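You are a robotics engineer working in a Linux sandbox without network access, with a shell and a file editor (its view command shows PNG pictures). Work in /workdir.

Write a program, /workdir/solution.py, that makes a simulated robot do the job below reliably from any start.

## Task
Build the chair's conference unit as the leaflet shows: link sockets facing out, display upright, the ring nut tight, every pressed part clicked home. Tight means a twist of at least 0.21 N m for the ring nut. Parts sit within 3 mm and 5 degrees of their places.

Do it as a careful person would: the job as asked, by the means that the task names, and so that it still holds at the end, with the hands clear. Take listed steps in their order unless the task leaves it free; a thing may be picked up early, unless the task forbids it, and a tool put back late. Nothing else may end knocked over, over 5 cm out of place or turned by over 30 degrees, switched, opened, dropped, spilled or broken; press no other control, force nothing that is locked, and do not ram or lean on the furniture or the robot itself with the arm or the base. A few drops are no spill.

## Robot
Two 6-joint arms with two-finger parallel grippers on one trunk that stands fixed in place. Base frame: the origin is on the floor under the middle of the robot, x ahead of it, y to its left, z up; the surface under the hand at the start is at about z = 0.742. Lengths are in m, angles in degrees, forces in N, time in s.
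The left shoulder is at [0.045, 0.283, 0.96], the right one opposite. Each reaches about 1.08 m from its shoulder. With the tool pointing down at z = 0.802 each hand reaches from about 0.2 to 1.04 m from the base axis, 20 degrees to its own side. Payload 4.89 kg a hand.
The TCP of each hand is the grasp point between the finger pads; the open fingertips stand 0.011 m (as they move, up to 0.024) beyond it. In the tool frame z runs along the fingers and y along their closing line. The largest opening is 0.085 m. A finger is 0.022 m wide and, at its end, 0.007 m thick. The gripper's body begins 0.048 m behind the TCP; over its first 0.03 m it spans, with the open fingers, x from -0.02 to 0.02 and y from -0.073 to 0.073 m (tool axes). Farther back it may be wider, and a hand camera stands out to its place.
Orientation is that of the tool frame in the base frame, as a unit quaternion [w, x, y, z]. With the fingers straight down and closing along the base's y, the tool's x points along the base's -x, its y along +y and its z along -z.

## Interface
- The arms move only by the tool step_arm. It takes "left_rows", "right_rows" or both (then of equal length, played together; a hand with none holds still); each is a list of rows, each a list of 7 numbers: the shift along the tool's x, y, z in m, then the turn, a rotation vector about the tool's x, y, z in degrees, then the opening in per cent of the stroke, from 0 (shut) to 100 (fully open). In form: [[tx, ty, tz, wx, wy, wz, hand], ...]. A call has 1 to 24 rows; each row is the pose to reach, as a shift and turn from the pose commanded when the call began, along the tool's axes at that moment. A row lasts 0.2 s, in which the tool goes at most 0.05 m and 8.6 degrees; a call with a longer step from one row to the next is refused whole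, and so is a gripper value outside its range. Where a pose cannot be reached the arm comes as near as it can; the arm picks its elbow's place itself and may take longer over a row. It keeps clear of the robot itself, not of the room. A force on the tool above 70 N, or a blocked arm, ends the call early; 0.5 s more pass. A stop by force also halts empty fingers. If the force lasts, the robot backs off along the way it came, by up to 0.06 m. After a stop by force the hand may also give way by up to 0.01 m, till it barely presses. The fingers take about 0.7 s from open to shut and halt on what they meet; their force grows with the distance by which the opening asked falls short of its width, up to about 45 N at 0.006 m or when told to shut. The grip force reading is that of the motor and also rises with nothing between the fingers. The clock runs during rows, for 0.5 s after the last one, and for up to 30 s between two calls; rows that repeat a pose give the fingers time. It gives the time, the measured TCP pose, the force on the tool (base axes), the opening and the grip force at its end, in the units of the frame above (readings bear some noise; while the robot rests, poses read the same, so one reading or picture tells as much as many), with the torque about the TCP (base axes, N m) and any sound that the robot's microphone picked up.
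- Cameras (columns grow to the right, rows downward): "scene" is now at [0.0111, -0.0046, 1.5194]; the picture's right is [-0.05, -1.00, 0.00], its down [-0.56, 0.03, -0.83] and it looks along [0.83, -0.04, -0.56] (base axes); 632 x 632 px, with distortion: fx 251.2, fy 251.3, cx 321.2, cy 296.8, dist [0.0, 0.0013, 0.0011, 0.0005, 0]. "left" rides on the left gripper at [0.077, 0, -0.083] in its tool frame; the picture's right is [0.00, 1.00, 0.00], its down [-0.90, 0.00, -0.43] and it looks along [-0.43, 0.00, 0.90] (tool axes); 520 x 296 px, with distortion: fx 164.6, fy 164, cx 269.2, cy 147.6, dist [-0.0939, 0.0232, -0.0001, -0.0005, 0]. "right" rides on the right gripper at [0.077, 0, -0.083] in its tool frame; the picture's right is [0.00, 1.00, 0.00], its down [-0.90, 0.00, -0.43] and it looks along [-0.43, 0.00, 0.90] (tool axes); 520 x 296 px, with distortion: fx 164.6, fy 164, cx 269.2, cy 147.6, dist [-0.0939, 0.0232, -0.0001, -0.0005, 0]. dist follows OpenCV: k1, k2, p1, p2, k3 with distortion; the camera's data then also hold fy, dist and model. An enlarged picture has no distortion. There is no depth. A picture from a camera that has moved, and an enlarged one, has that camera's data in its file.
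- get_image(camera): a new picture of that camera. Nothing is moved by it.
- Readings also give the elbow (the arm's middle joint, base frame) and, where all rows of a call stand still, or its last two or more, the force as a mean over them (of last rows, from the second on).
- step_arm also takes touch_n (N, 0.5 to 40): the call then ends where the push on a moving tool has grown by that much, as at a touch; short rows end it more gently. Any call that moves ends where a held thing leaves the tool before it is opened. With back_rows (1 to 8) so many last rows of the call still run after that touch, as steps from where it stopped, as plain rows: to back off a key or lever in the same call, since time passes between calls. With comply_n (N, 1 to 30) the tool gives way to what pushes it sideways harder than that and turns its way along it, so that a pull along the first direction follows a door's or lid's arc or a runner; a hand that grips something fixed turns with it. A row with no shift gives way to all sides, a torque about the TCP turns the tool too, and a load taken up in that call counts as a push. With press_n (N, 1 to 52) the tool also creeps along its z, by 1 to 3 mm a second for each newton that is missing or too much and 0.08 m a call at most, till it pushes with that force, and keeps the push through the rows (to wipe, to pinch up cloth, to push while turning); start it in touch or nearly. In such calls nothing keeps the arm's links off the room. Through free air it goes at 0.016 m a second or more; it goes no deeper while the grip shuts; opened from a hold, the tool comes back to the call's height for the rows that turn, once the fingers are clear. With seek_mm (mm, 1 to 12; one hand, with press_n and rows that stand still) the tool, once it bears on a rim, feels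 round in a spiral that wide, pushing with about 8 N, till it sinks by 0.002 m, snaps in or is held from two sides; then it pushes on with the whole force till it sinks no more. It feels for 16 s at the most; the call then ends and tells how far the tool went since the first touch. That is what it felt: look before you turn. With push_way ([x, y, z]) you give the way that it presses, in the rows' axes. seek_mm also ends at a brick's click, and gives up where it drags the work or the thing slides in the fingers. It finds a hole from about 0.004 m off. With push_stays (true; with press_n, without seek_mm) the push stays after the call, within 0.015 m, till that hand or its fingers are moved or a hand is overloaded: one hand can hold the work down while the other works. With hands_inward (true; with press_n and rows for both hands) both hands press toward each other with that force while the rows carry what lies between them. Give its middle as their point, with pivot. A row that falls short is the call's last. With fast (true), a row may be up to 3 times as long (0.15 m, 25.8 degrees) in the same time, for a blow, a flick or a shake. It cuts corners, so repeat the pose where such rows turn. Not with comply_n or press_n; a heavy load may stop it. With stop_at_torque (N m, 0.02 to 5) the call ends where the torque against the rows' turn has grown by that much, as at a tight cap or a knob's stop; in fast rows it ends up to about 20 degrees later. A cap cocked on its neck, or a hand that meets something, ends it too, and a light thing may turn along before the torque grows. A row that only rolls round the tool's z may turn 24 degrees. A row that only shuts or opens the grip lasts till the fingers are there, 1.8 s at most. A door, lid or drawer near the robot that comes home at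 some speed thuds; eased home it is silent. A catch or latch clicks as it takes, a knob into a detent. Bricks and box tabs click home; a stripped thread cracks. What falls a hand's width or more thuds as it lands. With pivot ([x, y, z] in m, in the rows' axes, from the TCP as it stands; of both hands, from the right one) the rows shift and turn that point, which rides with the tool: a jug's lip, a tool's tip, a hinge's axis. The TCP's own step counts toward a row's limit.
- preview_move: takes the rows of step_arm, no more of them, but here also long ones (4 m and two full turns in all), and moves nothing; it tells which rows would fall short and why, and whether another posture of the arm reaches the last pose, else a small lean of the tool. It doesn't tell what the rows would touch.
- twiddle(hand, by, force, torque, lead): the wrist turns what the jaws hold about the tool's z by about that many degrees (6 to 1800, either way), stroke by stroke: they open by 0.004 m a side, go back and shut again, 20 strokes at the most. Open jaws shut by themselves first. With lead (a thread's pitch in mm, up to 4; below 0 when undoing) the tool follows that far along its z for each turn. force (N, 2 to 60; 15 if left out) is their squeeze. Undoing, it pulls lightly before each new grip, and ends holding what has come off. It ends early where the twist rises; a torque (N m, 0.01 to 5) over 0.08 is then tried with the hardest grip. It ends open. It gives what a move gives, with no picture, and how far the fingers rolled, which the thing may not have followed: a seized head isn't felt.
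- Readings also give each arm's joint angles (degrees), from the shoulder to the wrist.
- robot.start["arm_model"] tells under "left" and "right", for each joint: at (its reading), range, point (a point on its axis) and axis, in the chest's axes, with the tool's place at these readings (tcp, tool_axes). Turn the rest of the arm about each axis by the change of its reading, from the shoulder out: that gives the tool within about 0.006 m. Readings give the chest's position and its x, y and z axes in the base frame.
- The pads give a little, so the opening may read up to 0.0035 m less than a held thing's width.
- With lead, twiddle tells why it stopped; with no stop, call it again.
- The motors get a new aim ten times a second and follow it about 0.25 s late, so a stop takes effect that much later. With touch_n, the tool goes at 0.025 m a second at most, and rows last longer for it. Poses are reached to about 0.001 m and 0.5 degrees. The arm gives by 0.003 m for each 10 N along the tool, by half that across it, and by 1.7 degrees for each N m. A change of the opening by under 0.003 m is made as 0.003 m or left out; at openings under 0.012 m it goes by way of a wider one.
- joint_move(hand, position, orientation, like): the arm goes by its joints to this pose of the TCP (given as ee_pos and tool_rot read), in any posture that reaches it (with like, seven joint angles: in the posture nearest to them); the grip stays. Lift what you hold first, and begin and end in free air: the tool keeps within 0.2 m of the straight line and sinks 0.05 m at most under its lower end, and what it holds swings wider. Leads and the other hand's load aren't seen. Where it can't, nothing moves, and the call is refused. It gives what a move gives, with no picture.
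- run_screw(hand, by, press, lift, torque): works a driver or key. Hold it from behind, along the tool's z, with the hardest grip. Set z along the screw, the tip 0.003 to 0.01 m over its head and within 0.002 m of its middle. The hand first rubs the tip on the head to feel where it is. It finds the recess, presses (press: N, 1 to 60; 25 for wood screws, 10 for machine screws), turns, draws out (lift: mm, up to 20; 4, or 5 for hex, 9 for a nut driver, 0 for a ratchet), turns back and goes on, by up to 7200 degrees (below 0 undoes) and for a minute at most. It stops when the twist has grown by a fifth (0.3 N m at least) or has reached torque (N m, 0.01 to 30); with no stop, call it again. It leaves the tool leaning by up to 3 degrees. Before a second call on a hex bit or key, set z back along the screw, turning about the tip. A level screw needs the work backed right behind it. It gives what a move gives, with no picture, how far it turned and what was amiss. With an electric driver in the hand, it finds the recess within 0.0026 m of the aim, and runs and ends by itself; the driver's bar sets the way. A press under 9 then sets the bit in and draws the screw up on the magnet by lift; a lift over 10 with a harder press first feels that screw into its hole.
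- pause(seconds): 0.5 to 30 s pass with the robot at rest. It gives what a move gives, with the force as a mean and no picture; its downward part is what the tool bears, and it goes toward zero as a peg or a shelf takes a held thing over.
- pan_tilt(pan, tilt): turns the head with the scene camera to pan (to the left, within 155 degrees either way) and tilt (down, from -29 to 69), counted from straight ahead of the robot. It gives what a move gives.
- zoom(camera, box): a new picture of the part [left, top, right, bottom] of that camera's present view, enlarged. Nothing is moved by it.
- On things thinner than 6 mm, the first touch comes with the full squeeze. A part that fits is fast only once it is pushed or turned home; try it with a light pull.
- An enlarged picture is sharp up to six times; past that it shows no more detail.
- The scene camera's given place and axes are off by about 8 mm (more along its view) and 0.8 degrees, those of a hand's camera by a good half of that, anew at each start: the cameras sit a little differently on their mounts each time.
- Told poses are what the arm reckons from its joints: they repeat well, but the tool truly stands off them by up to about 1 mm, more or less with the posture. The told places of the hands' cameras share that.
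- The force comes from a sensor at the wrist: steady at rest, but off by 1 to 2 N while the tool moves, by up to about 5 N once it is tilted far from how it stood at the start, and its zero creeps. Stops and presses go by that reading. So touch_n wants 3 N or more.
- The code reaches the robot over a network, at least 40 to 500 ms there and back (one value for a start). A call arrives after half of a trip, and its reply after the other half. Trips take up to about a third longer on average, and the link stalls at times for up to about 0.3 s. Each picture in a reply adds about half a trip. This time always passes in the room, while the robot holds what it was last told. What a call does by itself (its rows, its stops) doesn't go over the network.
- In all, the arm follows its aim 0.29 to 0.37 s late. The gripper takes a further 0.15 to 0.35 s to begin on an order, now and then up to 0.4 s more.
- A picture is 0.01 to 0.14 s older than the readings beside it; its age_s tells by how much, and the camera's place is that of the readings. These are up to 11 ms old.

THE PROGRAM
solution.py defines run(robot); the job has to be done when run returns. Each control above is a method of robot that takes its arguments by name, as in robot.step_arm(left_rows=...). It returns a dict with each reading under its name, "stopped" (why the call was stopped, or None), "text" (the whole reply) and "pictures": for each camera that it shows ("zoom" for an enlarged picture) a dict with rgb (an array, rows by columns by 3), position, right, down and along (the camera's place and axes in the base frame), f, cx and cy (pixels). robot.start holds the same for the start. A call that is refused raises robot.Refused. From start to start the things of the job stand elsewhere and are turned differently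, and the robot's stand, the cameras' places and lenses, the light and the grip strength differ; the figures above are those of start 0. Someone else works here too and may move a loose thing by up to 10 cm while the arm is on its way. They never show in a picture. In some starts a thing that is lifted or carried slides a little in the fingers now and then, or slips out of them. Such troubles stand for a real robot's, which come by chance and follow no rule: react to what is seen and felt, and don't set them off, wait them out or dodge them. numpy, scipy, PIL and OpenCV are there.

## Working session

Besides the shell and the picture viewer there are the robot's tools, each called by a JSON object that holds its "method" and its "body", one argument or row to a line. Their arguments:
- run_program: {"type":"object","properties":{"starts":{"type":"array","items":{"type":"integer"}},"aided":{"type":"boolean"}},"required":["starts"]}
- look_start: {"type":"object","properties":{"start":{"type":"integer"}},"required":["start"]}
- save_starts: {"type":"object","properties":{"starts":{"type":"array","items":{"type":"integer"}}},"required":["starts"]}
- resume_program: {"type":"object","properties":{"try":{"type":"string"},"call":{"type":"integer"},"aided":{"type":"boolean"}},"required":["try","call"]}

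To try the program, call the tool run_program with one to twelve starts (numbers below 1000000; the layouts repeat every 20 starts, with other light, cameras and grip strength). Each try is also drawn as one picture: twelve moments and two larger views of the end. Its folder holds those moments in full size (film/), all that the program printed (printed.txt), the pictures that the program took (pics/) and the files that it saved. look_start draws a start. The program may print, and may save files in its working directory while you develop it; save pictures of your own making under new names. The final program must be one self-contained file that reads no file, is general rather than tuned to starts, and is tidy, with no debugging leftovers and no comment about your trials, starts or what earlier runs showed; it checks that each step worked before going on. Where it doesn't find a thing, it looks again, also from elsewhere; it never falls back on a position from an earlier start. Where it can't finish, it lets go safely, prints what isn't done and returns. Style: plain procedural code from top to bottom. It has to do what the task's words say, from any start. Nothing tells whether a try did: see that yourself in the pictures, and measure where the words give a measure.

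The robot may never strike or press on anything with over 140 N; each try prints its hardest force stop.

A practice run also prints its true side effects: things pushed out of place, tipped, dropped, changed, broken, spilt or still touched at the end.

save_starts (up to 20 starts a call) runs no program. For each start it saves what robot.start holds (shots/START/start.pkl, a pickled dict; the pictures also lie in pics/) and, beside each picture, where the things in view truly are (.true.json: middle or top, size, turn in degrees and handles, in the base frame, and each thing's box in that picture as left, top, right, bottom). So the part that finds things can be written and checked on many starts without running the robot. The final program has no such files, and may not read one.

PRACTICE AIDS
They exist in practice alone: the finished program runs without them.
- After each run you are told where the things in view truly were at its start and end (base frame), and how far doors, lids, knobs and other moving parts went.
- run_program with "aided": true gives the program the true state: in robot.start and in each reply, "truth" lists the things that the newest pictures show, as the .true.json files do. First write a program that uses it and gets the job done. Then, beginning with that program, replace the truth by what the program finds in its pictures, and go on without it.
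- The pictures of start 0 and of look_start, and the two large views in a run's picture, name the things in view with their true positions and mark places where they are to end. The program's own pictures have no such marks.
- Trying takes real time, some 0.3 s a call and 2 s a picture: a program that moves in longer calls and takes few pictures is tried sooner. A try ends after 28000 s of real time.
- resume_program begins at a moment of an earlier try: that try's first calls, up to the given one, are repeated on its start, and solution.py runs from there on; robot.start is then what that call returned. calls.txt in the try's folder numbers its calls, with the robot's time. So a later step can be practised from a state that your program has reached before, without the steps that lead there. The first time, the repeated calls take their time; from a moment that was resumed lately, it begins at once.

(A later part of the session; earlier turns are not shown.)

```bash
cd /workdir && cat src/f_find* src/g_look*
```

```text
# ---------------------------------------------------------------- finding things on the mat

MAT = np.array([140, 175, 205], np.float32)
# Ranges of hue, saturation and value, in a picture that is balanced so that the mat has its colour above.
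COLOURS = {
    "mat": ((195, 222), (0.2, 0.6), (45, 250)),
    "red": ((-20, 11), (0.35, 1), (70, 400)),
    "orange": ((12, 40), (0.2, 1), (90, 400)),
    "yellow": ((42, 80), (0.2, 1), (90, 400)),
    "green": ((100, 160), (0.2, 1), (50, 400)),
    "blue": ((213, 235), (0.6, 1), (130, 400)),
    "cyan": ((180, 214), (0.22, 1), (170, 400)),
    "slate": ((219, 245), (0.12, 0.5), (60, 170)),
    "black": ((-60, 300), (0, 1), (0, 48)),
    "dark": ((-60, 300), (0, 0.3), (0, 105)),
    "dim": ((-60, 300), (0, 0.6), (0, 150)),
    "dull": ((-60, 300), (0, 0.25), (0, 150)),
    "grey": ((-60, 300), (0, 0.21), (70, 215)),
    "metal": ((-60, 300), (0, 0.18), (80, 400)),
    "pale": ((-60, 300), (0, 0.18), (140, 400)),
    "cream": ((-60, 300), (0, 0.28), (140, 400)),
    "white": ((-60, 300), (0, 0.18), (205, 400)),
}
# What each thing looks like: colours along shapes at given heights.
LOOKS = {
    "shell": [("dull", 20, box(0, -82, 185, 22)), ("pale", 6, box(12, -6, 68, 22))],
    "cover": [("grey", 12, box(0, 0, 186, 116)), ("mat", 4, disc(-58, 16, 16)), ("mat", 4, box(40, 4, 50, 14)),
              ("pale", 17, box(64, -41, 24, 0))],
    "leaflet": [("dark", 20, box(152, -19, 70, 0)), ("pale", 12, box(-45, -23, 280, 0)), ("pale", 30, box(-195, -13, 20, 0)),
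                ("mat", 0, box(0, -42, 400, 0))],
    "board": [("green", 2, box(0, -15, 91, 41)), ("pale", 4.5, box(26, -22, 14, 8)), ("cream", 11, box(0, 14, 30, 0))],
    "gooseneck": [("red", 10, box(95, 0, 6, 6)), ("dark", 10, box(0, 0, 160, 0)), ("dark", 10, box(-102, 0, 24, 10))],
    "display": [("dull", 14, box(0, -5, 68, 24)), ("cyan", 14, box(0, 14, 56, 0)), ("dim", 14, box(0, 19.3, 30, 0))],
    "driver": [("dark", 29, disc(0, 0, 35)), ("metal", 26, disc(0, 0, 4))],
    "grille": [("slate", 14, disc(0, 0, 8)), ("dim", 14, disc(0, 0, 38))],
    "foam": [("black", 28, disc(0, 0, 16)), ("black", 12, disc(0, 0, 16))],
    "red key": [("red", 12, box(0, 0, 38, 12))],
    "blue key": [("blue", 12, box(0, 0, 19, 13))],
    "orange key": [("orange", 10, disc(0, 0, 10))],
    "yellow key": [("yellow", 10, disc(0, 0, 10))],
    "green key": [("green", 10, disc(0, 0, 10))],
    "socket": [("yellow", 20, box(0, 13.5, 15, 0)), ("metal", 20, box(0, 0, 15, 15))],
    "ballast": [("metal", 22, box(0, 0, 41, 19)), ("metal", 22, box(0, 0, 30, 0))],
    "knob": [("white", 15, disc(0, 0, 4)), ("white", 15, disc(0, 0, 13))],
    "nut": [("metal", 10, disc(0, 0, 24))],
}


def coloured(view, colour):
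    """The pixels of a picture that have the colour and are not hidden."""
    if "hsv" not in view:
        hue, saturation, value = cv2.split(cv2.cvtColor(view["smooth"], cv2.COLOR_RGB2HSV))
        bluish = view["smooth"][(np.abs(hue - 205) < 25) & (saturation > 0.12) & (value > 0.8 * np.median(value))]
        view["hsv"] = cv2.cvtColor(view["smooth"] * (MAT / np.median(bluish, axis=0) if len(bluish) else 1), cv2.COLOR_RGB2HSV)
        view["hsv"][..., 0] = (view["hsv"][..., 0] + 60) % 360 - 60
    if colour not in view:
        view[colour] = cv2.inRange(view["hsv"], *np.array(COLOURS[colour], float).T.copy()) // 255
    return view[colour] & view["open"]


def likeness(view, name, spots, yaw):
    """Between 0 and 1, how well the colours fit the thing's lying at each spot, with the mat around it."""
    def shows(mask, which, points):
        offsets = (points @ (eye(view).T @ turn(z=yaw))[:3, :3].T).astype(np.float32)
        x, y, z = (seen[which, k, None] + offsets[:, k] for k in range(3))
        u = np.clip(x / z * view["f"] + float(view["centre"][0] + 0.5), 0, mask.shape[1] - 1).astype(np.int32)
        v = np.clip(y / z * view["f"] + float(view["centre"][1] + 0.5), 0, mask.shape[0] - 1).astype(np.int32)
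        return mask.take(v * mask.shape[1] + u)

    seen = local(eye(view), spots).astype(np.float32)
    score = np.ones(len(spots))
    for colour, z, shape in LOOKS[kind(name)]:
        points = rim(z, shape)[:, :3]
        which = np.flatnonzero(score > 0.15)
        score[which] *= 0.1 + 0.9 * shows(coloured(view, colour), which, points[::len(points) // 14]).mean(axis=1)
    if name != "leaflet":
        corners = carry(resting(name), hull_points(SHAPES[kind(name)]))
        low, high = corners.min(axis=0), corners.max(axis=0)
        size = (high - low)[:2] + 8 + 0.05 * (high - low).max()
        ring = rim(0, box(*(low + high)[:2] / 2, *size, size[0] / 2 if name in ROUND else 0))[::2, :3]
        free = 2 * coloured(view, "mat") + (1 - view["open"])
        which = np.flatnonzero(score > 0.15)
        score[which] *= np.maximum(shows(free, which, ring), shows(free, which, ring + high[2] * UP)).mean(axis=1) ** 2 / 4
    return np.where(score > 0.15, score, 0)


def settle_on_table(name, pose, views, span, step, yaws):
    """Refines the pose of a thing on the table by its edges; also gives the share of them that were found."""
    solids, turns = SHAPES[kind(name)], name not in ROUND or abs(pose[2, 2]) < 0.9
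    pose = sweep(solids, pose, views, (span, span, 0), step, yaws if turns else (0,))
    return fit(solids, pose, views, [4, 4, 0, 0, 0, 5 * turns], (3, 2, 2) if views[0]["camera"] == "scene" else (6, 4, 3, 2, 2))


def mat_area(view):
    """The pixels within the mat's outline."""
    outlines, _ = cv2.findContours(cv2.erode(coloured(view, "mat"), np.ones((3, 3))), cv2.RETR_EXTERNAL, cv2.CHAIN_APPROX_SIMPLE)
    area = np.zeros_like(view["open"])
    if outlines:
        cv2.fillConvexPoly(area, cv2.convexHull(max(outlines, key=cv2.contourArea)), 1)
    return area


def busy_spots(view):
    """Points of the table, 2 mm apart, that lie within the mat's outline and do not show the bare mat."""
    busy = mat_area(view)
    spots = np.stack(np.meshgrid(np.arange(300, 1300, 2), np.arange(-900, 1000, 2), state["table"]), axis=-1).reshape(-1, 3)
    spots = spots[pixel_values(busy, project(view, spots + 40 * UP)) > 0]
    busy &= cv2.dilate(cv2.erode(view["open"] - coloured(view, "mat"), np.ones((2, 2))), np.ones((17, 17)))
    return spots[pixel_values(busy, project(view, spots + 10 * UP)) > 0]


def strays(view, name):
    """Places on the mat where the open part of a picture shows something of the part's size and colours, likeliest first."""
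    foreign = mat_area(view) & cv2.erode(view["open"], np.ones((7, 7))) & (1 - coloured(view, "mat"))
    count, labels, sizes, centres = cv2.connectedComponentsWithStats(cv2.morphologyEx(foreign, cv2.MORPH_OPEN, np.ones((3, 3))))
    alike = np.max([coloured(view, colour) for colour, _, _ in LOOKS[kind(name)]], axis=0)
    girth, camera, found = np.prod(np.ptp(hull_points(SHAPES[kind(name)]), axis=0)) ** (1 / 3), eye(view), []
    for k in range(1, count):
        ray = camera[:3, :3] @ np.r_[(centres[k] - view["centre"]) / view["f"], 1]
        distance = (state["table"] + 10 - camera[2, 3]) / ray[2]
        ratio = np.sqrt(sizes[k, cv2.CC_STAT_AREA]) * distance / view["f"] / girth
        found.append(((0.3 + alike[labels == k].mean()) * min(ratio, 1 / ratio) ** 2, camera[:3, 3] + distance * ray))
    log("strays", sorted([(round(float(score), 2), place.round().tolist()) for score, place in found if score > 0.05])[::-1][:6])  #dbg
    return [place for score, place in sorted(found, key=lambda entry: -entry[0]) if score > 0.12]


def find(view, name, spots):
    """The likeliest pose of a thing at one of the spots, or None where nothing looks like it."""
    corners = carry(resting(name), hull_points(SHAPES[kind(name)]))
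    radius = np.hypot(*corners.T[:2]).max()
    spots = spots[pixel_values(view["open"], project(view, spots + 0.8 * min(corners[:, 2].max(), 25) * UP)) > 0]
    coarse = 8 if np.ptp(corners[:, 1]) > 100 else 4 if radius > 50 else 2
    spots = spots[(spots[:, :2] % coarse == 0).all(axis=1)]
    spacing = np.clip(350 / radius, 3, 12)
    yaws = [-90] if name in ROUND else np.arange(-180, 0 if name in TWO_WAY else 180, spacing)
    scores = np.array([likeness(view, name, spots, yaw) for yaw in yaws])
    best, best_merit = None, 0.28
    for _ in range(12):
        if scores.max(initial=0) <= best_merit:
            break
        i, j = np.unravel_index(scores.argmax(), scores.shape)
        turns = np.arange(-90, 90, 6) if name in TWO_WAY else spacing * np.arange(-1.5, 1.6, 0.5)
        pose, share = settle_on_table(name, upright(*spots[j, :2], yaws[i]) @ resting(name), [view], coarse + 3, 1.2, turns)
        state.setdefault("dbg", []).append((name, round(float(scores[i, j]), 2), round(share, 2)))  #dbg
        if scores[i, j] * share ** 2 > best_merit:
            best, best_merit = pose, scores[i, j] * share ** 2
        scores[:, np.linalg.norm(spots - spots[j], axis=1) < min(radius, 25)] = 0
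    return best


def find_all(view, names):
    """Poses of those of the named things that the picture shows; each one found hides its place from the later ones."""
    spots, found = busy_spots(view), {}
    for name in sorted(names, key=lambda name: list(LOOKS).index(kind(name))):
        pose = find(view, name, spots)
        if pose is not None:
            found[name] = pose
            for solid in SHAPES[kind(name)]:
                hide(view, carry(pose, hull_points([solid])))
    return found


# ---------------------------------------------------------------- looking at the work

def unit_solids():
    """The shell with the parts that are built in."""
    return SHAPES["shell"] + [solid for name in state["built"] for solid in moved(SHAPES[kind(name)], *SEATS[name])]


def scenery(but):
    """The solids and the pose of the unit and of each loose thing but one."""
    return [(unit_solids() if name == "shell" else SHAPES[kind(name)], pose) for name, pose in state["where"].items() if name != but]


def hide_known(view, but):
    for solids, pose in scenery(but):
        for solid in solids:
            hide(view, carry(pose, hull_points([solid])))


def overview():
    """With both arms parked, a wide and sharp picture of the table, joined from eight enlargements."""
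    for hand in HANDS:
        park(hand)
    lens = state["lens"]["scene"]
    scale = min(lens["f"], lens["cx"] / 0.912, (lens["rgb"].shape[1] - lens["cx"]) / 0.912)
    half = 0.235 * scale
    tiles = [enlarged("scene", [u - half, v - half, u + half, v + half]) for v in lens["cy"] + scale * np.array([0, 0.25])
             for u in lens["cx"] + scale * np.array([-0.675, -0.225, 0.225, 0.675])]
    first, last = tiles[0], tiles[-1]
    size = [first["cx"], first["cy"]] + np.subtract(last["rgb"].shape[1::-1], [last["cx"], last["cy"]]) * first["f"] / last["f"]
    joined = np.zeros((int(size[1]), int(size[0]), 3), np.uint8)
    for tile in reversed(tiles):
        k = first["f"] / tile["f"]
        placing = np.array([[k, 0, first["cx"] - k * tile["cx"]], [0, k, first["cy"] - k * tile["cy"]]])
        cv2.warpAffine(tile["rgb"], placing, joined.shape[1::-1], joined, cv2.INTER_CUBIC, cv2.BORDER_TRANSPARENT)
    return view_of("scene", dict(first, rgb=joined))


def viewpoint(hand, target, heading, pitch, distance):
    """A tool pose from which the camera sees the target clear of the fingers; it leans farther where the reach needs that."""
    for lean in np.arange(pitch, 46, 3):
        pose = pointing(heading, lean)
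        pose[:3, 3] = target - carry(pose @ CAMERA, [0, -0.2 * distance, distance])
        if posture(hand, pose)[0] < ARM_SPAN + 15:
            break
    return drawn_in(hand, pose)


def sighting(view, pose):
    """The shell's edge points and where a picture shows them."""
    points, _ = visible_edges(SHAPES["shell"], pose, view)
    return view, points, project(view, carry(pose, points))


def solve_mount(camera, sightings, slack):
    """Finds how a camera sits on its mount, and the shell's pose, from sightings that must agree; gives the misfit in pixels."""
    shell = state["where"]["shell"]

    def misfit(x):
        state["mount"][camera] = twist(x[:6] * slack[:6])
        state["where"]["shell"] = shell @ shift(*(x[6:9] * slack[6:9])) @ turn(z=x[9] * slack[9])
        return np.concatenate([(project(view, carry(state["where"]["shell"], points)) - pixels).ravel() * 3 / np.sqrt(len(points))
                               for view, points, pixels in sightings] + [x])

    return np.sqrt((misfit(least_squares(misfit, np.zeros(10)).x)[:-10] ** 2).sum() / 9 / len(sightings))


def calibrate(hand):
    """Looks at the shell from five sides to find the hand camera's true place and the table's height."""
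    use(hand)
    solids, shell = SHAPES["shell"], state["where"]["shell"]
    ahead, sightings = azimuth_to(hand, shell[:3, 3]), []
    for heading, pitch, distance in ((0, 0, 280), (80, 0, 180), (0, 28, 180), (-80, 0, 180), (0, -12, 190)):
        travel(hand, viewpoint(hand, shell[:3, 3], ahead + heading, pitch, distance))
        view = snap(hand, carry(shell, hull_points(solids)), 12 if sightings else 35)
        pose = sweep(solids, shell, [view], (24, 24, 12) if sightings else (39, 39, 27), 3, (-2, 0, 2))
        pose, share = fit(solids, pose, [view], [8, 8, 8, 2, 2, 3], (4, 3, 2, 2, 2))
        log("cal", between(shell, pose), share); overlay(view, [(solids, pose)], "cal")  #dbg
        if share > 0.6:
            shell = shell if sightings else shift(*pose[:3, 3]) @ turn(z=yaw_of(pose))
            sightings.append(sighting(view, pose))
        elif not sightings:
            raise Trouble("the shell is not where it was seen")
    misfit = solve_mount(hand, sightings, [6, 6, 10, 0.6, 0.6, 0.6, 50, 50, 30, 20])
    log("CAL", hand, between(np.eye(4), state["mount"][hand]), misfit, state["where"]["shell"][:3, 3], yaw_of(state["where"]["shell"]))  #dbg
    if len(sightings) < 4 or misfit > 1.2:
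        state["mount"][hand] = np.eye(4)
        raise Trouble("the views of the shell do not agree")
    state["heights"][hand] = state["heights"]["scene"] = state["where"]["shell"][2, 3]


def get_bearings():
    """Finds the shell, calibrates the three cameras on it, and finds the other things."""
    state["mount"]["scene"] = np.eye(4)
    view = overview()
    shell = find(view, "shell", busy_spots(view))
    if shell is None:
        raise Trouble("the shell was not found")
    state["where"]["shell"], _ = fit(SHAPES["shell"], shell, [view], [15, 15, 15, 0, 0, 2], (4, 3, 2, 2, 2))
    from_head = sighting(view, state["where"]["shell"])
    for hand in HANDS:
        if hand not in state["heights"]:
            calibrate(hand)
    state["table"] = state["heights"]["scene"]
    solve_mount("scene", [from_head], [6, 6, 10, 0.6, 0.6, 0.6, 0.1, 0.1, 0.1, 0.02])
    note_things(view)


def note_things(view):
    """Notes where a picture shows the leaflet and the parts that are not built in yet."""
    state["where"] = {"shell": state["where"]["shell"]}
    hide_known(view, None)
    state["where"].update(find_all(view, ["leaflet"] + [name for name in SEATS if name not in state["built"]]))
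    state["overview"] = view
    log_things(view)  #dbg


def look_again():
    """Finds the unit and the loose things anew, since any of them may have been moved."""
    view, solids = overview(), unit_solids()
    state["table"] = state["where"]["shell"][2, 3] = state["heights"]["scene"]
    shell, share = fit(solids, state["where"]["shell"], [view], [3, 3, 0, 0, 0, 2], (3, 2, 2))
    if share < 0.55:
        shell = sweep(solids, state["where"]["shell"], [view], (130, 130, 0), 3, np.arange(-45, 46, 3))
        shell, share = fit(solids, shell, [view], [4, 4, 0, 0, 0, 3], (4, 3, 2, 2))
    log("again: unit", between(state["where"]["shell"], shell), share)  #dbg
    if share < 0.45:
        raise Trouble("the unit was not found")
    state["where"]["shell"] = shell
    note_things(view)


def measure_unit(hand, screens=()):
    """Measures the unit's pose from where the hand is."""
    solids, before = unit_solids(), state["where"]["shell"]
    view = snap(hand, carry(before, hull_points(SHAPES["shell"])), 0)
    view["screens"] += screens
    shell, share = fit(solids, before, [view], [2, 2, 1, 0.1, 0.1, 1])
    if share < 0.5:
        other = fit(solids, sweep(solids, before, [view], (16, 16, 0), 1.5, np.arange(-9, 10, 1.5)), [view], [2, 2, 1, 0.1, 0.1, 1])
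        shell, share = other if other[1] > share + 0.1 else (shell, share)
    log("unit", between(before, shell), share); overlay(view, [(solids, shell)], "unit")  #dbg
    if share < 0.33:
        raise Trouble("the unit is not where it was seen")
    state["where"]["shell"] = shell


def seat_of(name):
    return state["where"]["shell"] @ shift(*SEATS[name])


def sits_right(hand, name):
    """Whether a part that has just been let go is seen to lie in its seat; the nut stands on its thread."""
    solids = SHAPES[kind(name)]
    measure_unit(hand, [(solids, seat_of(name))])
    seat = seat_of(name)
    view = snap(hand, carry(seat, hull_points(solids[:2])), 10)
    view["screens"].append((unit_solids(), state["where"]["shell"]))
    pose = sweep(solids, seat @ shift(z=3), [view], (0.5, 0.5, 5), 0.5)
    pose, share = fit(solids, pose, [view], [0.5, 0.5, 3, 2, 2, 0 if name in ANY_WAY else 2])
    log("SEATED", name, between(seat, pose), share, true_seat(name)); overlay(view, [(solids, pose)], "seated" + name)  #dbg
    return share > 0.35 and (np.abs(between(seat, pose)) < [2.5, 2.5, 8.5 if name == "nut" else 2.8, 4, 4, 4]).all()
```

```bash
cd /workdir && cat src/h_plan* src/h_seek*
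```

```text
# ---------------------------------------------------------------- choosing hand and grasp

# Where a part is held: x, y, the fingertips' height, and its width for each way that the hand may face.
GRASPS = {
    "driver": (0, 0, 12, {0: 45}),
    "ballast": (0, 0, 7.5, {0: 48, 90: 26}),
    "socket": (0, 0, 7.5, {0: 22, 180: 22}),
    "board": (0, 21, 12.6, {0: 28, 180: 28}),
    "display": (0, 0, 3, {0: 76, 90: 42, -90: 42}),
    "cover": (-17.5, 14, 7, {0: 36.5, 180: 36.5}),
    "grille": (0, 0, 5.5, {0: 54.5}),
    "nut": (0, 0, 1.5, {0: 29.5}),
    "knob": (0, 0, 2, {0: 20}),
    "red key": (0, 0, 1.5, {0: 44, 90: 18}),
    "blue key": (0, 0, 1.5, {0: 24, 90: 18}),
    "orange key": (0, 0, 1.5, {0: 17}),
    "yellow key": (0, 0, 1.5, {0: 17}),
    "green key": (0, 0, 1.5, {0: 17}),
    "gooseneck": (0, 0, 18, {0: 20.3}),
    "foam": (0, 0, 12, {0: 26}),
}
# How much wider than a part the fingers open: at the least, and where there is room.
LEAST_PLAY, FULL_PLAY = 5, 12


def grasp_pose(name, facing, pitch):
    """The tool's pose in a part's frame; a leaning hand is set so that its pads still cover the part's middle."""
    x, y, low, widths = GRASPS[kind(name)]
    sine, cosine = np.sin(np.radians(pitch)), np.cos(np.radians(pitch))
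    ahead = {"socket": -1.5, "cover": np.interp(pitch, [10, 20, 40], [0, 6, 9.5]),
             "gooseneck": 9.5 - 11 * cosine}.get(kind(name), 11 * sine)
    return (shift(x, y) @ turn(z=facing) @ shift(0, ahead, low + 11 * sine) @ pointing(90, pitch)
            @ shift(z=-tip_length(widths[facing])))


def usual_grasps(name):
    """The ways to hold a part that stands as it should: the tool's pose in its frame, its width there, and a price."""
    return [(grasp_pose(name, facing, pitch), width, (pitch / 20) ** 2 + 2 * (facing != 0))
            for facing, width in GRASPS[kind(name)][3].items()
            for pitch in (range(40, 61, 5) if name == "gooseneck" else range(0, 46, 5))]


def odd_grasps(name, start, end):
    """The ways to hold a fallen part across its middle that keep the fingertips off the table at both of its poses."""
    points, found = hull_points(SHAPES[kind(name)]), []
    for side in (turn(), turn(z=180), turn(z=90), turn(z=-90), turn(y=90), turn(y=-90)):
        along = points @ side[:3, 0]
        width = np.ptp(along)
        middle = (points[along < along.min() + 0.6].mean(axis=0) + points[along > along.max() - 0.6].mean(axis=0)) / 2
        corners = [(x, y, 0) for x in (-11, 11) for y in (-width / 2 - 8, width / 2 + 8)]
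        for pitch in range(0, 360, 5):
            axes = shift(*middle) @ side @ pointing(90, pitch)
            leans = np.array([180 - lean_of(pose @ axes) for pose in (start, end)])
            if leans.max() > 62 or max(abs((pose @ axes)[2, 1]) for pose in (start, end)) > 0.35:
                continue
            for depth, aside in [(depth, aside) for depth in range(8, -2, -1) for aside in (0, 2, -2, 4, -4, 6, -6)]:
                tips = axes @ shift(aside, 0, depth)
                if depth + abs(aside) < 11 and min(carry(pose @ tips, corners)[:, 2].min() for pose in (start, end)) > state["table"] + 1.4:
                    found.append((tips @ shift(z=-tip_length(width)), width, 0.5 * (8 - depth) + ((leans / 45) ** 2).sum()))
                    break
    return found


def cloud(solids):
    """Points all over the solids' skins."""
    found = []
    for solid in solids:
        corners = hull_points([solid])
        axes = [np.linspace(a, b, int(np.clip((b - a) / 3, 3, 30))) for a, b in zip(corners.min(axis=0), corners.max(axis=0))]
        points = np.vstack([np.stack(np.meshgrid(*axes), axis=-1).reshape(-1, 3)]
                           + [rim(piece["z"][-1], piece["shapes"][-1])[:, :3] for piece in (solid, *solid["holes"])])
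        found.append(points[np.abs(depth_in(solid, points) - 3.4) < 3.6])
    return np.vstack(found)


def obstacles(but):
    return np.vstack([carry(pose, cloud(solids)) for solids, pose in scenery(but)])


def clearance(hand, pose, opening, points):
    """How far hand and wrist stay from the points, and all of them but the fingertips from the table."""
    solids = [slab(-300, -110, disc(0, 0, 110))] + gripper_solids(opening)
    near = local(pose, points)
    near = near[(np.abs(near - [20, 0, -135]) < [90, 100, 170]).all(axis=1)]
    room = [-depth_in(solid, near).max(initial=-10) for solid in solids]
    joints = np.array([*wrist_joints(hand, pose), state["shoulder"][hand]])
    tall = points[points[:, 2] > joints[:, 2].min() - 75]
    for a, b in zip(joints, joints[1:]):
        share = np.clip((tall - a) @ (b - a) / ((b - a) @ (b - a)), 0, 1)
        room.append(np.linalg.norm(tall - a - share[:, None] * (b - a), axis=1).min(initial=75) - 65)
    return min(*room, carry(pose, hull_points(solids[:3]))[:, 2].min() - state["table"] - 5)


def alike(name, pose):
    """The poses in which a part looks the same."""
    spins = (0,) if abs(pose[2, 2]) < 0.96 else range(0, 360, 15) if name in ANY_WAY else (0, 180) if name in TWO_WAY else (0,)
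    return [pose @ turn(z=spin) for spin in spins]


def holds(name, grasps, poses, wanted=6.0):
    """For each hand and grasp that can hold the part at one of the poses: a cost, and the best pose. wanted is room in mm."""
    points, found = obstacles(name), {}
    for hand in HANDS:
        for number, (grasp, width, price) in enumerate(grasps):
            price += (hand != state["hand"]) + 2 * state["tried"].count((name, hand, number))
            costs, best = [price + strain(hand, shift(z=32) @ pose @ grasp) for pose in poses], np.inf
            for i in np.argsort(costs)[:40]:
                if costs[i] >= best:
                    break
                room = clearance(hand, poses[i] @ grasp, min(width + LEAST_PLAY, STROKE), points)
                cost = costs[i] + 1.5 * max(0, wanted - room) ** 2 / wanted
                if room > 0.3 and cost < best:
                    best, found[hand, number] = cost, (cost, poses[i])
    return found


def holds_at_seat(name):
    """The cover is let go a little above its seat, since one finger reaches through its window."""
    return holds(name, usual_grasps(name), alike(name, seat_of(name) @ shift(z=3.5 * (name == "cover"))), 2.5)


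def best_way(grasps, starts, ends):
    """The cheapest hold that serves at both ends, with the part's two poses; else None."""
    ways = [{"hand": hand, "number": number, "grasp": grasps[number][0], "width": grasps[number][1],
             "cost": cost + ends[hand, number][0], "start": pose, "end": ends[hand, number][1]}
            for (hand, number), (cost, pose) in starts.items() if (hand, number) in ends]
    return min(ways, key=lambda way: way["cost"], default=None)


def free_spots(name, pose):
    """Poses of a part on bare mat, tilted like the given one, at places that both arms reach most easily."""
    solids, view = SHAPES[kind(name)], state["overview"]
    radius = np.linalg.norm(hull_points(solids) - middle_of(solids), axis=1).max() + 30
    patch = np.vstack([rim(0, disc(0, 0, 2 * r))[:, :3] for r in np.arange(5, radius, 8)])
    bare = [np.array([x, y]) for x in range(480, 900, 15) for y in range(-360, 600, 15)
            if pixel_values(coloured(view, "mat"), project(view, carry(upright(x, y, 0), patch))).mean() > 0.985]
    places = []
    for place in sorted(bare, key=lambda place: max(np.linalg.norm(state["shoulder"][hand][:2] - place) for hand in HANDS)):
        if len(places) < 10 and all(np.linalg.norm(place - other) > 70 for other in places):
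            places.append(place)
    yaws = (0,) if name in ROUND and not fallen(name, pose) else range(0, 360, 30)
    return [laid_at(name, turn(z=yaw) @ pose, place) for place in places for yaw in yaws]


def righted(name, pose):
    """The pose in which a fallen part is let go so that it tips onto its foot, or from its head onto its side."""
    if lean_of(pose) > 135:
        axis, angle = unit_vector(-pose[:3, 0] * [1, 1, 0]), 90
    else:
        axis, angle = unit_vector(np.cross(pose[:3, 2], UP)), lean_of(pose)
    points = carry(turn(*(angle * axis)) @ pose, hull_points(SHAPES[kind(name)]))
    steady = np.degrees(np.arctan2(np.ptp(points @ np.cross(UP, axis)), np.ptp(points[:, 2])))
    return grounded(name, turn(*(max(angle - 0.4 * steady, 0) * axis)) @ pose)


def next_way(name):
    """The part's next step, and whether it ends in the seat.

    A fallen part is turned up on the mat. Where no one grasp serves for a step, the part goes to a free spot first.
    """
    pose = state["where"][name]
    if fallen(name, pose):
        goal = righted(name, pose)
        grasps, level_grasps = odd_grasps(name, pose, goal), odd_grasps(name, pose, pose)
        ends = holds(name, grasps, free_spots(name, goal))
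    else:
        grasps = level_grasps = usual_grasps(name)
        ends = holds_at_seat(name)
    way = best_way(grasps, holds(name, grasps, alike(name, pose)), ends)
    if way:
        return way, not fallen(name, pose)
    starts, detours = holds(name, level_grasps, alike(name, pose)), []
    for spot in free_spots(name, pose) if starts and ends else ():
        onward = len(detours) < 12 and best_way(grasps, holds(name, grasps, alike(name, spot)), ends)
        way = onward and best_way(level_grasps, starts, holds(name, level_grasps, alike(name, spot)))
        if way:
            detours.append(dict(way, cost=way["cost"] + 2 * onward["cost"]))
    if not detours:
        raise Trouble(f"no hand can take the {name} to its seat")
    return min(detours, key=lambda way: way["cost"]), False


# ---------------------------------------------------------------- seeking a part that is lost or has fallen

def nearer_hand(place):
    return min(HANDS, key=lambda hand: np.linalg.norm(place - state["shoulder"][hand]) + 60 * (hand != state["hand"]))


def look_from(hand, pose, place, margin):
    """A picture of a place, taken with the open hand at that pose; None where there is no room for the hand."""
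    if clearance(hand, pose, STROKE, obstacles(None)) < 8:
        return None
    use(hand)
    rise(hand)
    state["opening"][hand] = STROKE
    travel(hand, pose)
    return snap(hand, place[None], margin)


def lie_of(name, place, views):
    """The pose that best explains close pictures of a part near a place, of all the ways it can lie; and how well."""
    solids, options = SHAPES[kind(name)], []
    for rest in [resting(name)] + tumbles(name):
        spacing = np.clip(200 / np.ptp(hull_points(solids), axis=0).max(), 3, 10)
        pose, _ = settle_on_table(name, laid_at(name, rest, place), views, 16, 2, np.arange(0, 360, spacing))
        pose, _ = settle_on_table(name, pose, views, 3, 0.7, spacing * np.arange(-1, 1.1, 0.25))
        options.append(fit(solids, pose, views, [2, 2, 0.3, 0.5, 0.5, 3], (4, 3, 2, 2)))
    log("lies", [(round(lean_of(pose)), round(share, 2)) for pose, share in options])  #dbg
    return max(options, key=lambda option: option[1])


def inspect(name, place):
    """Looks at a place from three sides; if the part lies there, whichever way up, notes its pose and says so."""
    hand, views = nearer_hand(place), []
    size = np.ptp(hull_points(SHAPES[kind(name)]), axis=0).max()
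    for heading in azimuth_to(hand, place) + np.array([-75, 0, 75]):
        view = look_from(hand, viewpoint(hand, place, heading, 20, 150 + size / 2), place, size / 2 + 25)
        if view:
            view["screens"] += scenery(name)
            views.append(view)
    if not views:
        return False
    pose, share = lie_of(name, place, views)
    log("INSPECT", name, place, lean_of(pose), share, [(t["centre"], t.get("tilt")) for t in trues(name)]); [overlay(v, [(SHAPES[kind(name)], pose)], "ins%d%s" % (k, name)) for k, v in enumerate(views)]  #dbg
    if share > 0.5:
        state["where"][name] = pose
    return share > 0.5


def likely_places(name):
    """Where a part may lie: first what the head sees, then what the hands see from over the mat."""
    if name in state["where"]:
        yield carry(state["where"].pop(name), middle_of(SHAPES[kind(name)]))
    yield from strays(state["overview"], name)[:3]
    for y in (0, -300, 300):
        place = state["where"]["shell"][:3, 3] + [60, y, 0]
        hand = nearer_hand(place)
        view = look_from(hand, viewpoint(hand, place, azimuth_to(hand, place) + 80, 0, 300), place, 220)
        if view:
            hide_known(view, name)
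            yield from strays(view, name)[:2]


def seek(name):
    if not any(inspect(name, place) for place in likely_places(name)):
        raise Trouble(f"the {name} was not found")
```

```bash
cd /workdir && cat src/i_hand* src/j_main* dev/dbg.py dev/r2.py
```

```text
# ---------------------------------------------------------------- taking, setting and pressing

# Heights above its seat at which a part may first touch, and below which it has found its way in.
DEPTHS = {
    "driver": (9, 3), "ballast": (6, 2.5), "socket": (7, 3), "board": (7, 2.2), "display": (7, 4), "cover": (7, 4),
    "grille": (6, 3.7), "nut": (11, 8.5), "knob": (8, 4.5), "red key": (6, 2.5), "blue key": (6, 2.5), "orange key": (6, 2.5),
    "yellow key": (6, 2.5), "green key": (6, 2.5), "gooseneck": (12, 6), "foam": (29, 10),
}
PRESSED = ("display", "grille", "knob", "red key", "blue key", "orange key", "yellow key", "green key", "gooseneck", "foam")


def look_closely(name, hand, grasp, pose):
    """The pose of a part on the table, as the hand sees it on its way there."""
    if name == "gooseneck":
        travel(hand, viewpoint(hand, carry(pose, [0, 0, 40]), heading_of(pose @ grasp), -15, 190))
    else:
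        travel(hand, shift(*(20 * (pose @ grasp)[:2, 0]), 110 if name == "cover" else 75) @ pose @ grasp)
    view = snap(hand, carry(pose, hull_points(SHAPES[kind(name)])), 18)
    view["screens"].append((unit_solids(), state["where"]["shell"]))
    seen, share = settle_on_table(name, pose, [view], 13, 0.8, np.arange(-6, 7, 1.5))
    log("seen", between(pose, seen), share, true_off(name, seen)); overlay(view, [(SHAPES[kind(name)], seen)], "take" + name)  #dbg
    if share < 0.42:
        raise Trouble(f"the {name} is not where it was seen")
    return seen


def take_up(name, way):
    """Grips a loose part and lifts it."""
    hand, grasp, width, pose = way["hand"], way["grasp"], way["width"], way["start"]
    log("TAKE", name, hand, way["number"], round(180 - lean_of(pose @ grasp)), round(180 - lean_of(way["end"] @ grasp)), way["cost"])  #dbg
    state["tried"].append((name, hand, way["number"]))
    use(hand)
    rise(hand)
    room = clearance(hand, pose @ grasp, min(width + LEAST_PLAY, STROKE), obstacles(name))
    state["opening"][hand] = min(width + np.clip(1.4 * room + 1.5, LEAST_PLAY, FULL_PLAY), STROKE)
    if fallen(name, pose):
        travel(hand, shift(z=60) @ pose @ grasp)
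    else:
        pose = look_closely(name, hand, grasp, grounded(name, pose))
    state["where"][name] = pose
    arrive(hand, drawn_in(hand, shift(z=60) @ pose @ grasp), shift(z=28) @ pose @ grasp, pace=25)
    move(hand, pose @ grasp, pace=5, settle=2, touch_n=10)
    if np.abs(between(pose @ grasp, tool(hand))).max() > 2.5:
        state["aim"][hand] = tool(hand)
        raise Trouble(f"the {hand} arm fell short")
    for opening in (22, 22) if name == "foam" else (0,):
        grip(hand, opening + (width - 26) * (name == "foam"))
    state["load"] = {"name": name, "hand": hand, "width": width, "held": np.linalg.inv(tool(hand)) @ pose}
    log("shut", gap(hand), state["last"][hand + "_grip_force"], between(pose @ grasp, tool(hand)))  #dbg
    check_grip()
    rise(hand)
    check_grip()


def check_grip():
    load = state["load"]
    if not -3.6 < gap(load["hand"]) - load["width"] + 3 * (load["name"] == "foam") < 2:
        raise Trouble(f"the {load['name']} is not rightly in the fingers")


def measure_load():
    """Measures how the part sits in the fingers. A picture tells distance poorly, so that counts only where the part has slid."""
    check_grip()
    name, hand = state["load"]["name"], state["load"]["hand"]
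    solids = SHAPES[name][:2] if name == "gooseneck" else SHAPES[kind(name)]
    if name == "foam":
        solids = [dict(solid, shapes=solid["shapes"] * [1, 1, gap(hand) / 26, 1, gap(hand) / 26]) for solid in solids]
    before = tool(hand) @ state["load"]["held"]
    view = snap(hand, carry(before, hull_points(solids)), 12)
    slack = [2, 2, 2, 1.5, 1.5, 0 if name in ANY_WAY else 1]
    pose, share = fit(solids, before, [view], slack, (10, 6, 4, 3, 2, 2))
    log("in hand", between(before, pose), share, true_off(name, before))  #dbg
    for swing in (0, -8, 8) if share < 0.7 else ():
        swung = tool(hand) @ turn(y=swing) @ state["load"]["held"]
        other = fit(solids, sweep(solids, swung, [view], (9, 9, 9), 1), [view], np.multiply(slack, 2), (10, 8, 6, 4, 3, 2, 2))
        log("  other", swing, between(before, other[0]), other[1])  #dbg
        pose, share = other if other[1] > share + 0.08 + abs(swing) / 80 else (pose, share)
    overlay(view, [(solids, pose)], "hand" + name)  #dbg
    if share < 0.45:
        raise Trouble(f"the {name} is not seen in the fingers")
    middle = middle_of(solids)
    slide, ray = carry(pose, middle) - carry(before, middle), carry(pose, middle) - eye(view)[:3, 3]
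    farther = (slide @ ray) / (ray @ ray) * ray
    if np.linalg.norm(slide - farther) < 2.5:
        pose = shift(*-farther) @ pose
    log("held", between(before, pose))  #dbg
    state["load"]["held"] = np.linalg.inv(tool(hand)) @ pose


def holding_at(pose):
    """The tool's pose that puts the held part at the given one."""
    return pose @ np.linalg.inv(state["load"]["held"])


def push(hand, goal, limit):
    """Lowers the tool to the goal in short steps, giving way to side forces, until a click or the limit in N.

    Gives the height that is left.
    """
    for _ in range(30):
        felt, off = force(hand) - state["tare"], (tool(hand) - goal)[:3, 3]
        log("  push", off, felt, (state["aim"][hand] - tool(hand))[:3, 3])  #dbg
        if state["clicked"] or felt[2] > limit or off[2] < -2.5:
            break
        sideways = 0.25 * felt[:2] if np.linalg.norm(felt) > 2.5 else np.clip(-0.3 * off[:2], -0.2, 0.2)
        move(hand, shift(*sideways, -np.clip(0.4 * (limit + 3 - felt[2]), 1, 4)) @ state["aim"][hand], settle=1)
    return off[2]


def let_go():
    """Takes the load off the part, opens the fingers a little and draws them away."""
    load, hand = state["load"], state["load"]["hand"]
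    state["load"] = None
    move(hand, tool(hand), pace=10)
    grip(hand, min(max(load["width"], gap(hand)) + LEAST_PLAY, STROKE))
    back_off(hand, load["name"])


def back_off(hand, name):
    here = state["aim"][hand]
    if name == "gooseneck":
        arrive(hand, here @ shift(z=-80), pace=20)
    else:
        arrive(hand, shift(z=25) @ here, drawn_in(hand, shift(z=60) @ here), pace=15)


def lay_down(pose):
    """Sets the held part on the table."""
    name, hand = state["load"]["name"], state["load"]["hand"]
    travel(hand, shift(z=70) @ holding_at(pose))
    arrive(hand, shift(z=15) @ holding_at(pose), pace=15)
    state["clicked"] = False
    push(hand, holding_at(pose), 3)
    state["where"][name] = pose
    let_go()


def head_offset(hand):
    """How far the microphone's head stands off its nominal place."""
    solids, nominal = SHAPES["gooseneck"][3:], seat_of("gooseneck")
    view = snap(hand, carry(nominal, hull_points(solids)), 12)
    pose, share = fit(solids, sweep(solids, nominal, [view], (6, 6, 0), 0.5), [view], [3, 3, 0.3, 0, 0, 0])
    log("head", between(nominal, pose), share); overlay(view, [(solids, pose)], "head")  #dbg
    return (pose - nominal)[:3, 3] * (share > 0.4)


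def insert(end):
    """Sets the held part into its seat, turned as in the given pose; where it bears on a rim, it tries all round."""
    name, hand = state["load"]["name"], state["load"]["hand"]
    touch, inside = DEPTHS[kind(name)]
    spin = np.linalg.inv(seat_of(name)) @ end
    off_wall = -2 * (kind(name) == "socket")
    for radius in (0.8, 1.6):
        travel(hand, holding_at(seat_of(name) @ shift(0, off_wall, max(touch + 20, 70 - SEATS[name][2])) @ spin))
        measure_load()
        measure_unit(hand, [(SHAPES[kind(name)], tool(hand) @ state["load"]["held"])])
        goal = holding_at(seat_of(name) @ spin)
        if name == "foam":
            goal = shift(*head_offset(hand)) @ goal
        arrive(hand, drawn_in(hand, shift(*(off_wall * end[:2, 1]), touch + 16) @ goal), pace=15)
        state["clicked"], height = False, touch + 1
        for offset in [0, *(radius * np.exp(1j * np.radians([0, 180, 60, 240, 120, 300])))]:
            spot = shift(offset.real, offset.imag) @ goal
            move(hand, shift(z=height + 1.5) @ spot, pace=5, settle=2, **({} if offset else {"touch_n": 12}))
            height = push(hand, spot, 10)
            log("peck", offset, height, true_seat(name, hand))  #dbg
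            if height < inside + 2 and name in PRESSED:
                height = push(hand, spot, 32)
            if height < inside or state["clicked"]:
                return
    raise Trouble(f"the {name} does not go into its seat")


def best_hold(name):
    """The hand, and the tool's pose, that best hold a part in its seat."""
    ends = holds_at_seat(name)
    if not ends:
        raise Trouble(f"no hand reaches the seat of the {name}")
    way = best_way(usual_grasps(name), ends, ends)
    return way["hand"], way["end"] @ way["grasp"]


def press_home(name):
    """Presses a part that stands in its seat until it clicks: with the shut fingertips, the plug by its cone."""
    hand, grasp = best_hold(name)
    grasp = np.linalg.inv(seat_of(name)) @ grasp
    use(hand)
    rise(hand)
    state["clicked"] = False
    if name == "gooseneck":
        state["opening"][hand] = 40
        travel(hand, seat_of(name) @ shift(z=30) @ grasp @ shift(z=-80))
        measure_unit(hand)
        goal = seat_of(name) @ shift(z=30) @ grasp
        arrive(hand, goal, pace=15)
        grip(hand, 0)
        push(hand, shift(z=-10) @ goal, 55)
        move(hand, tool(hand), pace=10)
        grip(hand, 40)
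    else:
        grasp[:3, 3] = 0, 0, SHAPES[name][-1]["z"][-1]
        grasp = grasp @ shift(-11 * (lean_of(grasp) < 178), 0, -tip_length(0))
        state["opening"][hand] = 0
        travel(hand, seat_of(name) @ shift(z=30) @ grasp)
        measure_unit(hand)
        goal = seat_of(name) @ grasp
        arrive(hand, shift(z=8) @ goal, pace=15)
        push(hand, goal, 55)
    back_off(hand, name)
    if not state["clicked"]:
        raise Trouble(f"the {name} did not click home")


# ---------------------------------------------------------------- the ring nut

def nut_stroke():
    """The hand, its grasp, and the angles between which it can swing round the nut clockwise."""
    axis, spins = seat_of("nut") @ shift(z=0.5), np.arange(150, -151, -10)
    points, options = obstacles(None), []
    for hand in HANDS:
        for pitch in range(0, 41, 5):
            grasp = grasp_pose("nut", 0, pitch)
            poses = [axis @ turn(z=spin) @ grasp for spin in spins]
            marks = "".join("+" if strain(hand, pose) < 2.5 and clearance(hand, pose, 40, points) > 2 else " " for pose in poses)
            longest = max(marks.split(), key=len, default="")
            usable = spins[marks.find(longest):][:len(longest)][max(0, len(longest) - 13) // 2:][:13]
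            if len(usable) > 4:
                options.append((len(usable) - pitch / 5 + 2 * (hand == state["hand"]), hand, grasp, usable[0], usable[-1]))
    if not options:
        raise Trouble("no hand can turn the nut")
    return max(options, key=lambda option: option[0])[1:]


def nut_torque(hand):
    """The torque on the tool about the nut's axis."""
    lever = (tool(hand) - seat_of("nut"))[:3, 3] / 1000
    return state["last"][hand + "_wrist_torque"][2] + np.cross(lever, force(hand))[2]


def tighten():
    """Runs the nut down with a light grip, stroke by stroke, then draws it tight in small steps with a firm one."""
    hand, grasp, first, last = nut_stroke()
    log("NUT", hand, first, last, 180 - lean_of(grasp))  #dbg

    def swung(spins, height):
        return [seat_of("nut") @ turn(z=spin) @ shift(z=height) @ grasp for spin in spins]

    use(hand)
    rise(hand)
    state["opening"][hand] = 40
    travel(hand, *swung([(first + last) / 2], 40))
    measure_unit(hand)
    move(hand, *swung(np.linspace((first + last) / 2, first, 9), 25))
    move(hand, *swung([first], 0), pace=5, settle=2, touch_n=10)
    run_down, snug = 0, False
    while run_down < 2200:
        zero = nut_torque(hand)
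        if snug:
            grip(hand, 0)
            torques = [0]
            for spin in np.arange(first - 2.5, first - 40.1, -2.5):
                if max(torques) < 0.33 and (len(torques) < 8 or max(torques) > 0.12):
                    move(hand, *swung([spin], 0), settle=2)
                    torques.append(nut_torque(hand) - zero)
            log("firm", np.array(torques), true_nut(hand))  #dbg
            run_down, snug = run_down + 40, False
        else:
            grip(hand, 27)
            spins = np.arange(first - 7.5, last - 0.1, -7.5)
            snug = play(hand, swung([*spins, spins[-1]], 0), stop_at_torque=0.14)["stopped"] or run_down > 1400
            run_down, torques = run_down + first - last, [0]
            log("stroke", run_down, nut_torque(hand) - zero, force(hand) - state["tare"], gap(hand), state["last"][hand + "_grip_force"], true_nut(hand))  #dbg
        move(hand, tool(hand))
        grip(hand, 40)
        if max(torques) > 0.27:
            back_off(hand, "nut")
            return
        now = yaw_of(np.linalg.inv(seat_of("nut")) @ tool(hand) @ np.linalg.inv(grasp))
        arrive(hand, *swung(np.linspace(now, first, int((first - now) / 7.5) + 2)[1:], 0))
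    back_off(hand, "nut")
    raise Trouble("the nut does not get tight")


# ---------------------------------------------------------------- the job

def build_in(name):
    """Takes a part from the table to its seat."""
    if name not in state["where"] or kind(name) in state["doubted"]:
        seek(name)
    for _ in range(8):
        way, to_seat = next_way(name)
        take_up(name, way)
        if to_seat:
            break
        lay_down(way["end"])
        if fallen(name, way["start"]):
            seek(name)
    else:
        raise Trouble(f"the {name} cannot be set upright")
    insert(way["end"])
    load, seated = state["load"], tool(way["hand"])
    let_go()
    if name not in PRESSED and not sits_right(way["hand"], name):
        move(way["hand"], shift(z=25) @ seated, seated, pace=5, settle=2, touch_n=10)
        grip(way["hand"], 0)
        state["load"] = load
        raise Trouble(f"the {name} does not sit right")
    del state["where"][name]
    state["built"].append(name)


def free_hand():
    """After a step has gone wrong: puts back what the hand holds, and takes the hand up."""
    hand, load = state["hand"], state["load"]
    state["aim"][hand] = tool(hand) if state["last"]["stopped"] else state["aim"][hand]
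    if load and gap(hand) > 3 and (tool(hand) @ load["held"])[2, 3] > state["where"][load["name"]][2, 3] + 5:
        lay_down(state["where"][load["name"]])
    elif load:
        let_go()
    rise(hand)


def persist(step, *arguments):
    """Runs a step; where it goes wrong, frees the hand, looks at the table anew and runs it again."""
    for tries in range(4):
        try:
            if tries:
                free_hand()
            if tries and step is not get_bearings:
                look_again()
            return step(*arguments)
        except (Trouble, state["robot"].Refused) as trouble:
            reason = str(trouble)
            state["doubted"].update(map(kind, arguments))
            print("Trouble:", reason[:100]); log("TROUBLE", reason); photo()  #dbg
    raise Trouble(reason)


def run(robot):
    start = robot.start
    state.update(robot=robot, last=dict(start), lens=start["pictures"], table=742.0, heights={}, where={}, built=[], tried=[], doubted=set(),
                 hand="left", load=None, clicked=False, opening=dict.fromkeys(HANDS, STROKE),
                 mount={camera: np.eye(4) for camera in (*HANDS, "scene")},
                 shoulder={hand: 1000 * np.add(start["chest position"], start["arm_model"][hand]["point"][0]) for hand in HANDS})
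    state["aim"] = {hand: tool(hand) for hand in HANDS}
    to_do = list(SEATS)
    try:
        call("pan_tilt", pan=5, tilt=41)
        persist(get_bearings)
        for name in SEATS:
            persist(build_in, name)
            if name in PRESSED and not state["clicked"]:
                persist(press_home, name)
            if name == "nut":
                persist(tighten)
            to_do.remove(name)
            dump()  #dbg
        print("The conference unit is built.")
    except Trouble as trouble:
        print(f"Stopped, because {trouble}. Not done: {', '.join(to_do)}.")
    try:
        free_hand()
        for hand in HANDS:
            park(hand)
    except (Trouble, robot.Refused) as trouble:
        print(f"The hands could not be taken clear: {trouble}.")
    final_report()  #dbg


# ---------------------------------------------------------------- debug only
import pickle, time, os
np.set_printoptions(precision=2, suppress=True, linewidth=250)
TN = {"unit shell": "shell", "steel ballast": "ballast", "main board": "board", "link socket block": "socket", "loudspeaker driver": "driver",
      "top cover": "cover", "display module": "display", "ring nut": "nut", "speaker grille": "grille", "green vote key": "green key",
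      "yellow vote key": "yellow key", "orange vote key": "orange key", "blue priority key": "blue key", "red talk key": "red key", "volume knob": "knob",
      "short gooseneck": "gooseneck", "foam windshield": "foam"}
DBG = {"calls": 0, "n": 0}
_call = call
def call(control, **arguments):
    DBG["calls"] += 1
    reply = _call(control, **arguments)
    if reply["stopped"] and "left the tool" in reply["stopped"]:
        h = state["hand"]; log("SLIP", tool(h)[:3, 3], reply["stopped"], gap(h)); print("SLIP", state["load"] and state["load"]["name"], tool(h)[:3, 3])
    return reply
def log(*a):
    with open("log.txt", "a") as f:
        f.write("%4d %6.1f " % (DBG["calls"], state["last"]["time_s"]) + " ".join("%.2f" % x if isinstance(x, float) else "%.1f%+.1fj" % (x.real, x.imag) if isinstance(x, complex) else str(x) for x in a) + "\n")
def trues(name):
    return [t for t in state["last"].get("truth", []) if TN.get(t["name"]) == kind(name)]
def true_off(name, pose):
    """true centre minus modelled centre in the part's axes, and yaw"""
    c = carry(pose, hull_points(SHAPES[kind(name)])); l = hull_points(SHAPES[kind(name)]); mid = carry(pose, (l.min(axis=0) + l.max(axis=0)) / 2)
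    ts = sorted(trues(name), key=lambda t: np.linalg.norm(1000 * np.array(t["centre"]) - mid))
    if not ts: return "T-"
    t = ts[0]; d = 1000 * np.array(t["centre"]) - mid; d[2] = 1000 * t["foot_top_z"][0] - c[:, 2].min()
    return "T%s top %.1f yaw %.0f" % (np.round(d @ pose[:3, :3], 1), 1000 * t["foot_top_z"][1] - c[:, 2].max(), 0 if name in ANY_WAY else (t["yaw"] - yaw_of(pose) + 180) % 360 - 180)
def true_seat(name, hand=None):
    if hand: return ""
    return true_off(name, seat_of(name))
def true_nut(hand):
    if "truth" not in state["last"] or not os.path.exists("/workdir/dev/NUT"): return ""
    call("zoom", camera=hand, box=[220, 120, 320, 176])
    return [(t["foot_top_z"][0], t["yaw"]) for t in trues("nut")]
def keep(view, items, tag):
    v = {k: view[k] for k in ("camera", "told", "tool", "f", "centre", "screens")}
    v["png"] = cv2.imencode(".png", view["rgb"])[1]; v["open_png"] = cv2.imencode(".png", view["open"])[1]
    pickle.dump((v, items, {k: state[k] for k in ("mount", "table", "where", "built", "load", "shoulder", "hand")}, state["last"].get("truth")), open("v_%s.pkl" % tag, "wb"))
def overlay(view, items, tag):
    DBG["n"] += 1
    keep(view, items, "%04d_%s" % (DBG["calls"], tag.replace(" ", "")))
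def log_things(view):
    missing = [n for n in list(SEATS) + ["leaflet"] if n not in state["where"] and n not in state["built"]]
    log("THINGS missing", missing, {n: (int(p[0, 3]), int(p[1, 3]), int(yaw_of(p))) for n, p in state["where"].items()}, state.pop("dbg", None))
    if missing: print("missing", missing)
    overlay(view, [(SHAPES[kind(n)], p) for n, p in state["where"].items()], "things")
def photo():
    h = state["hand"]
    p = call("zoom", camera=h, box=[110, 20, 430, 202])["pictures"]["zoom"]
    overlay(view_of(h, p), [], "trouble")
    log("TRUTH", [(TN.get(t["name"]), t["centre"], t["foot_top_z"], t["yaw"]) for t in state["last"].get("truth", []) if t["name"] in TN])
def dump():
    pickle.dump({k: v for k, v in state.items() if k not in ("robot", "last", "overview", "lens")}, open("state_%04d.pkl" % DBG["calls"], "wb"))
def final_report():
    print("t=%.0f calls=%d cpu=%.0f" % (state["last"]["time_s"], DBG["calls"], time.process_time()))


def topple(name, axis, angle):
    pose = state["where"][name]
    goal = grounded(name, turn(*(angle * unit_vector(axis * [1, 1, 0]))) @ pose)
    grasps = odd_grasps(name, pose, goal)
    ends = holds(name, grasps, free_spots(name, goal))
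    way = best_way(grasps, holds(name, grasps, alike(name, pose)), ends)
    if not way: raise Trouble("no way to topple")
    take_up(name, way); lay_down(way["end"]); seek(name)

def run(robot):
    start = robot.start
    state.update(robot=robot, last=dict(start), lens=start["pictures"], table=742.0, heights={}, where={}, built=[], tried=[], doubted=set(),
                 hand="left", load=None, clicked=False, opening=dict.fromkeys(HANDS, STROKE),
                 mount={camera: np.eye(4) for camera in (*HANDS, "scene")},
                 shoulder={hand: 1000 * np.add(start["chest position"], start["arm_model"][hand]["point"][0]) for hand in HANDS})
    state["aim"] = {hand: tool(hand) for hand in HANDS}
    y = [t for t in start["truth"] if t["name"] == "unit shell"][0]["centre"][1]
    jobs = {0.028: [("driver", 0, 2), ("knob", 0, 2), ("ballast", 0, 1)], 0.076: [("socket 1", 0, 2), ("red key", 0, 2), ("nut", 0, 1)],
            0.138: [("display", 0, 2), ("yellow key", 0, 2), ("socket 2", 1, 1)], 0.095: [("grille", 0, 2), ("foam", 0, 2), ("blue key", 0, 2)]}
    jobs = jobs[min(jobs, key=lambda k: abs(k - y))]
    call("pan_tilt", pan=5, tilt=41)
    persist(get_bearings)
    for name, k, times in jobs:
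        try:
            for _ in range(times):
                log("=== topple", name)
                pose = state["where"][name]
                topple(name, np.cross(UP, pose[:3, 2]) if 20 < lean_of(pose) < 160 else pose[:3, k], 86 if name in ("display", "grille", "nut") and lean_of(pose) < 20 else 76)
        except Trouble as t:
            log("TROUBLE", t); photo(); free_hand()
        try:
            log("=== right", name)
            look_again(); seek(name)
            for _ in range(4):
                if not fallen(name, state["where"][name]): break
                way, _ = next_way(name); take_up(name, way); lay_down(way["end"]); seek(name)
        except Trouble as t:
            log("TROUBLE", t); photo(); free_hand()
        look_again()
```

```bash
cd /workdir && ls runs | tail -8; for d in runs/018*; do ls -d $d/* | head -5; done 2>/dev/null | head -20
```

```text
017_start72
017_start75
017_start76
017_start78
018_start80
018_start81
018_start82
018_start85
runs/018_start80/calls.txt
runs/018_start80/film
runs/018_start80/film.png
runs/018_start80/log.txt
runs/018_start80/pics
runs/018_start81/calls.txt
runs/018_start81/film
runs/018_start81/film.png
runs/018_start81/log.txt
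runs/018_start81/pics
runs/018_start82/calls.txt
runs/018_start82/film
runs/018_start82/film.png
runs/018_start82/log.txt
runs/018_start82/pics
runs/018_start85/calls.txt
runs/018_start85/film
runs/018_start85/film.png
runs/018_start85/log.txt
runs/018_start85/pics
```

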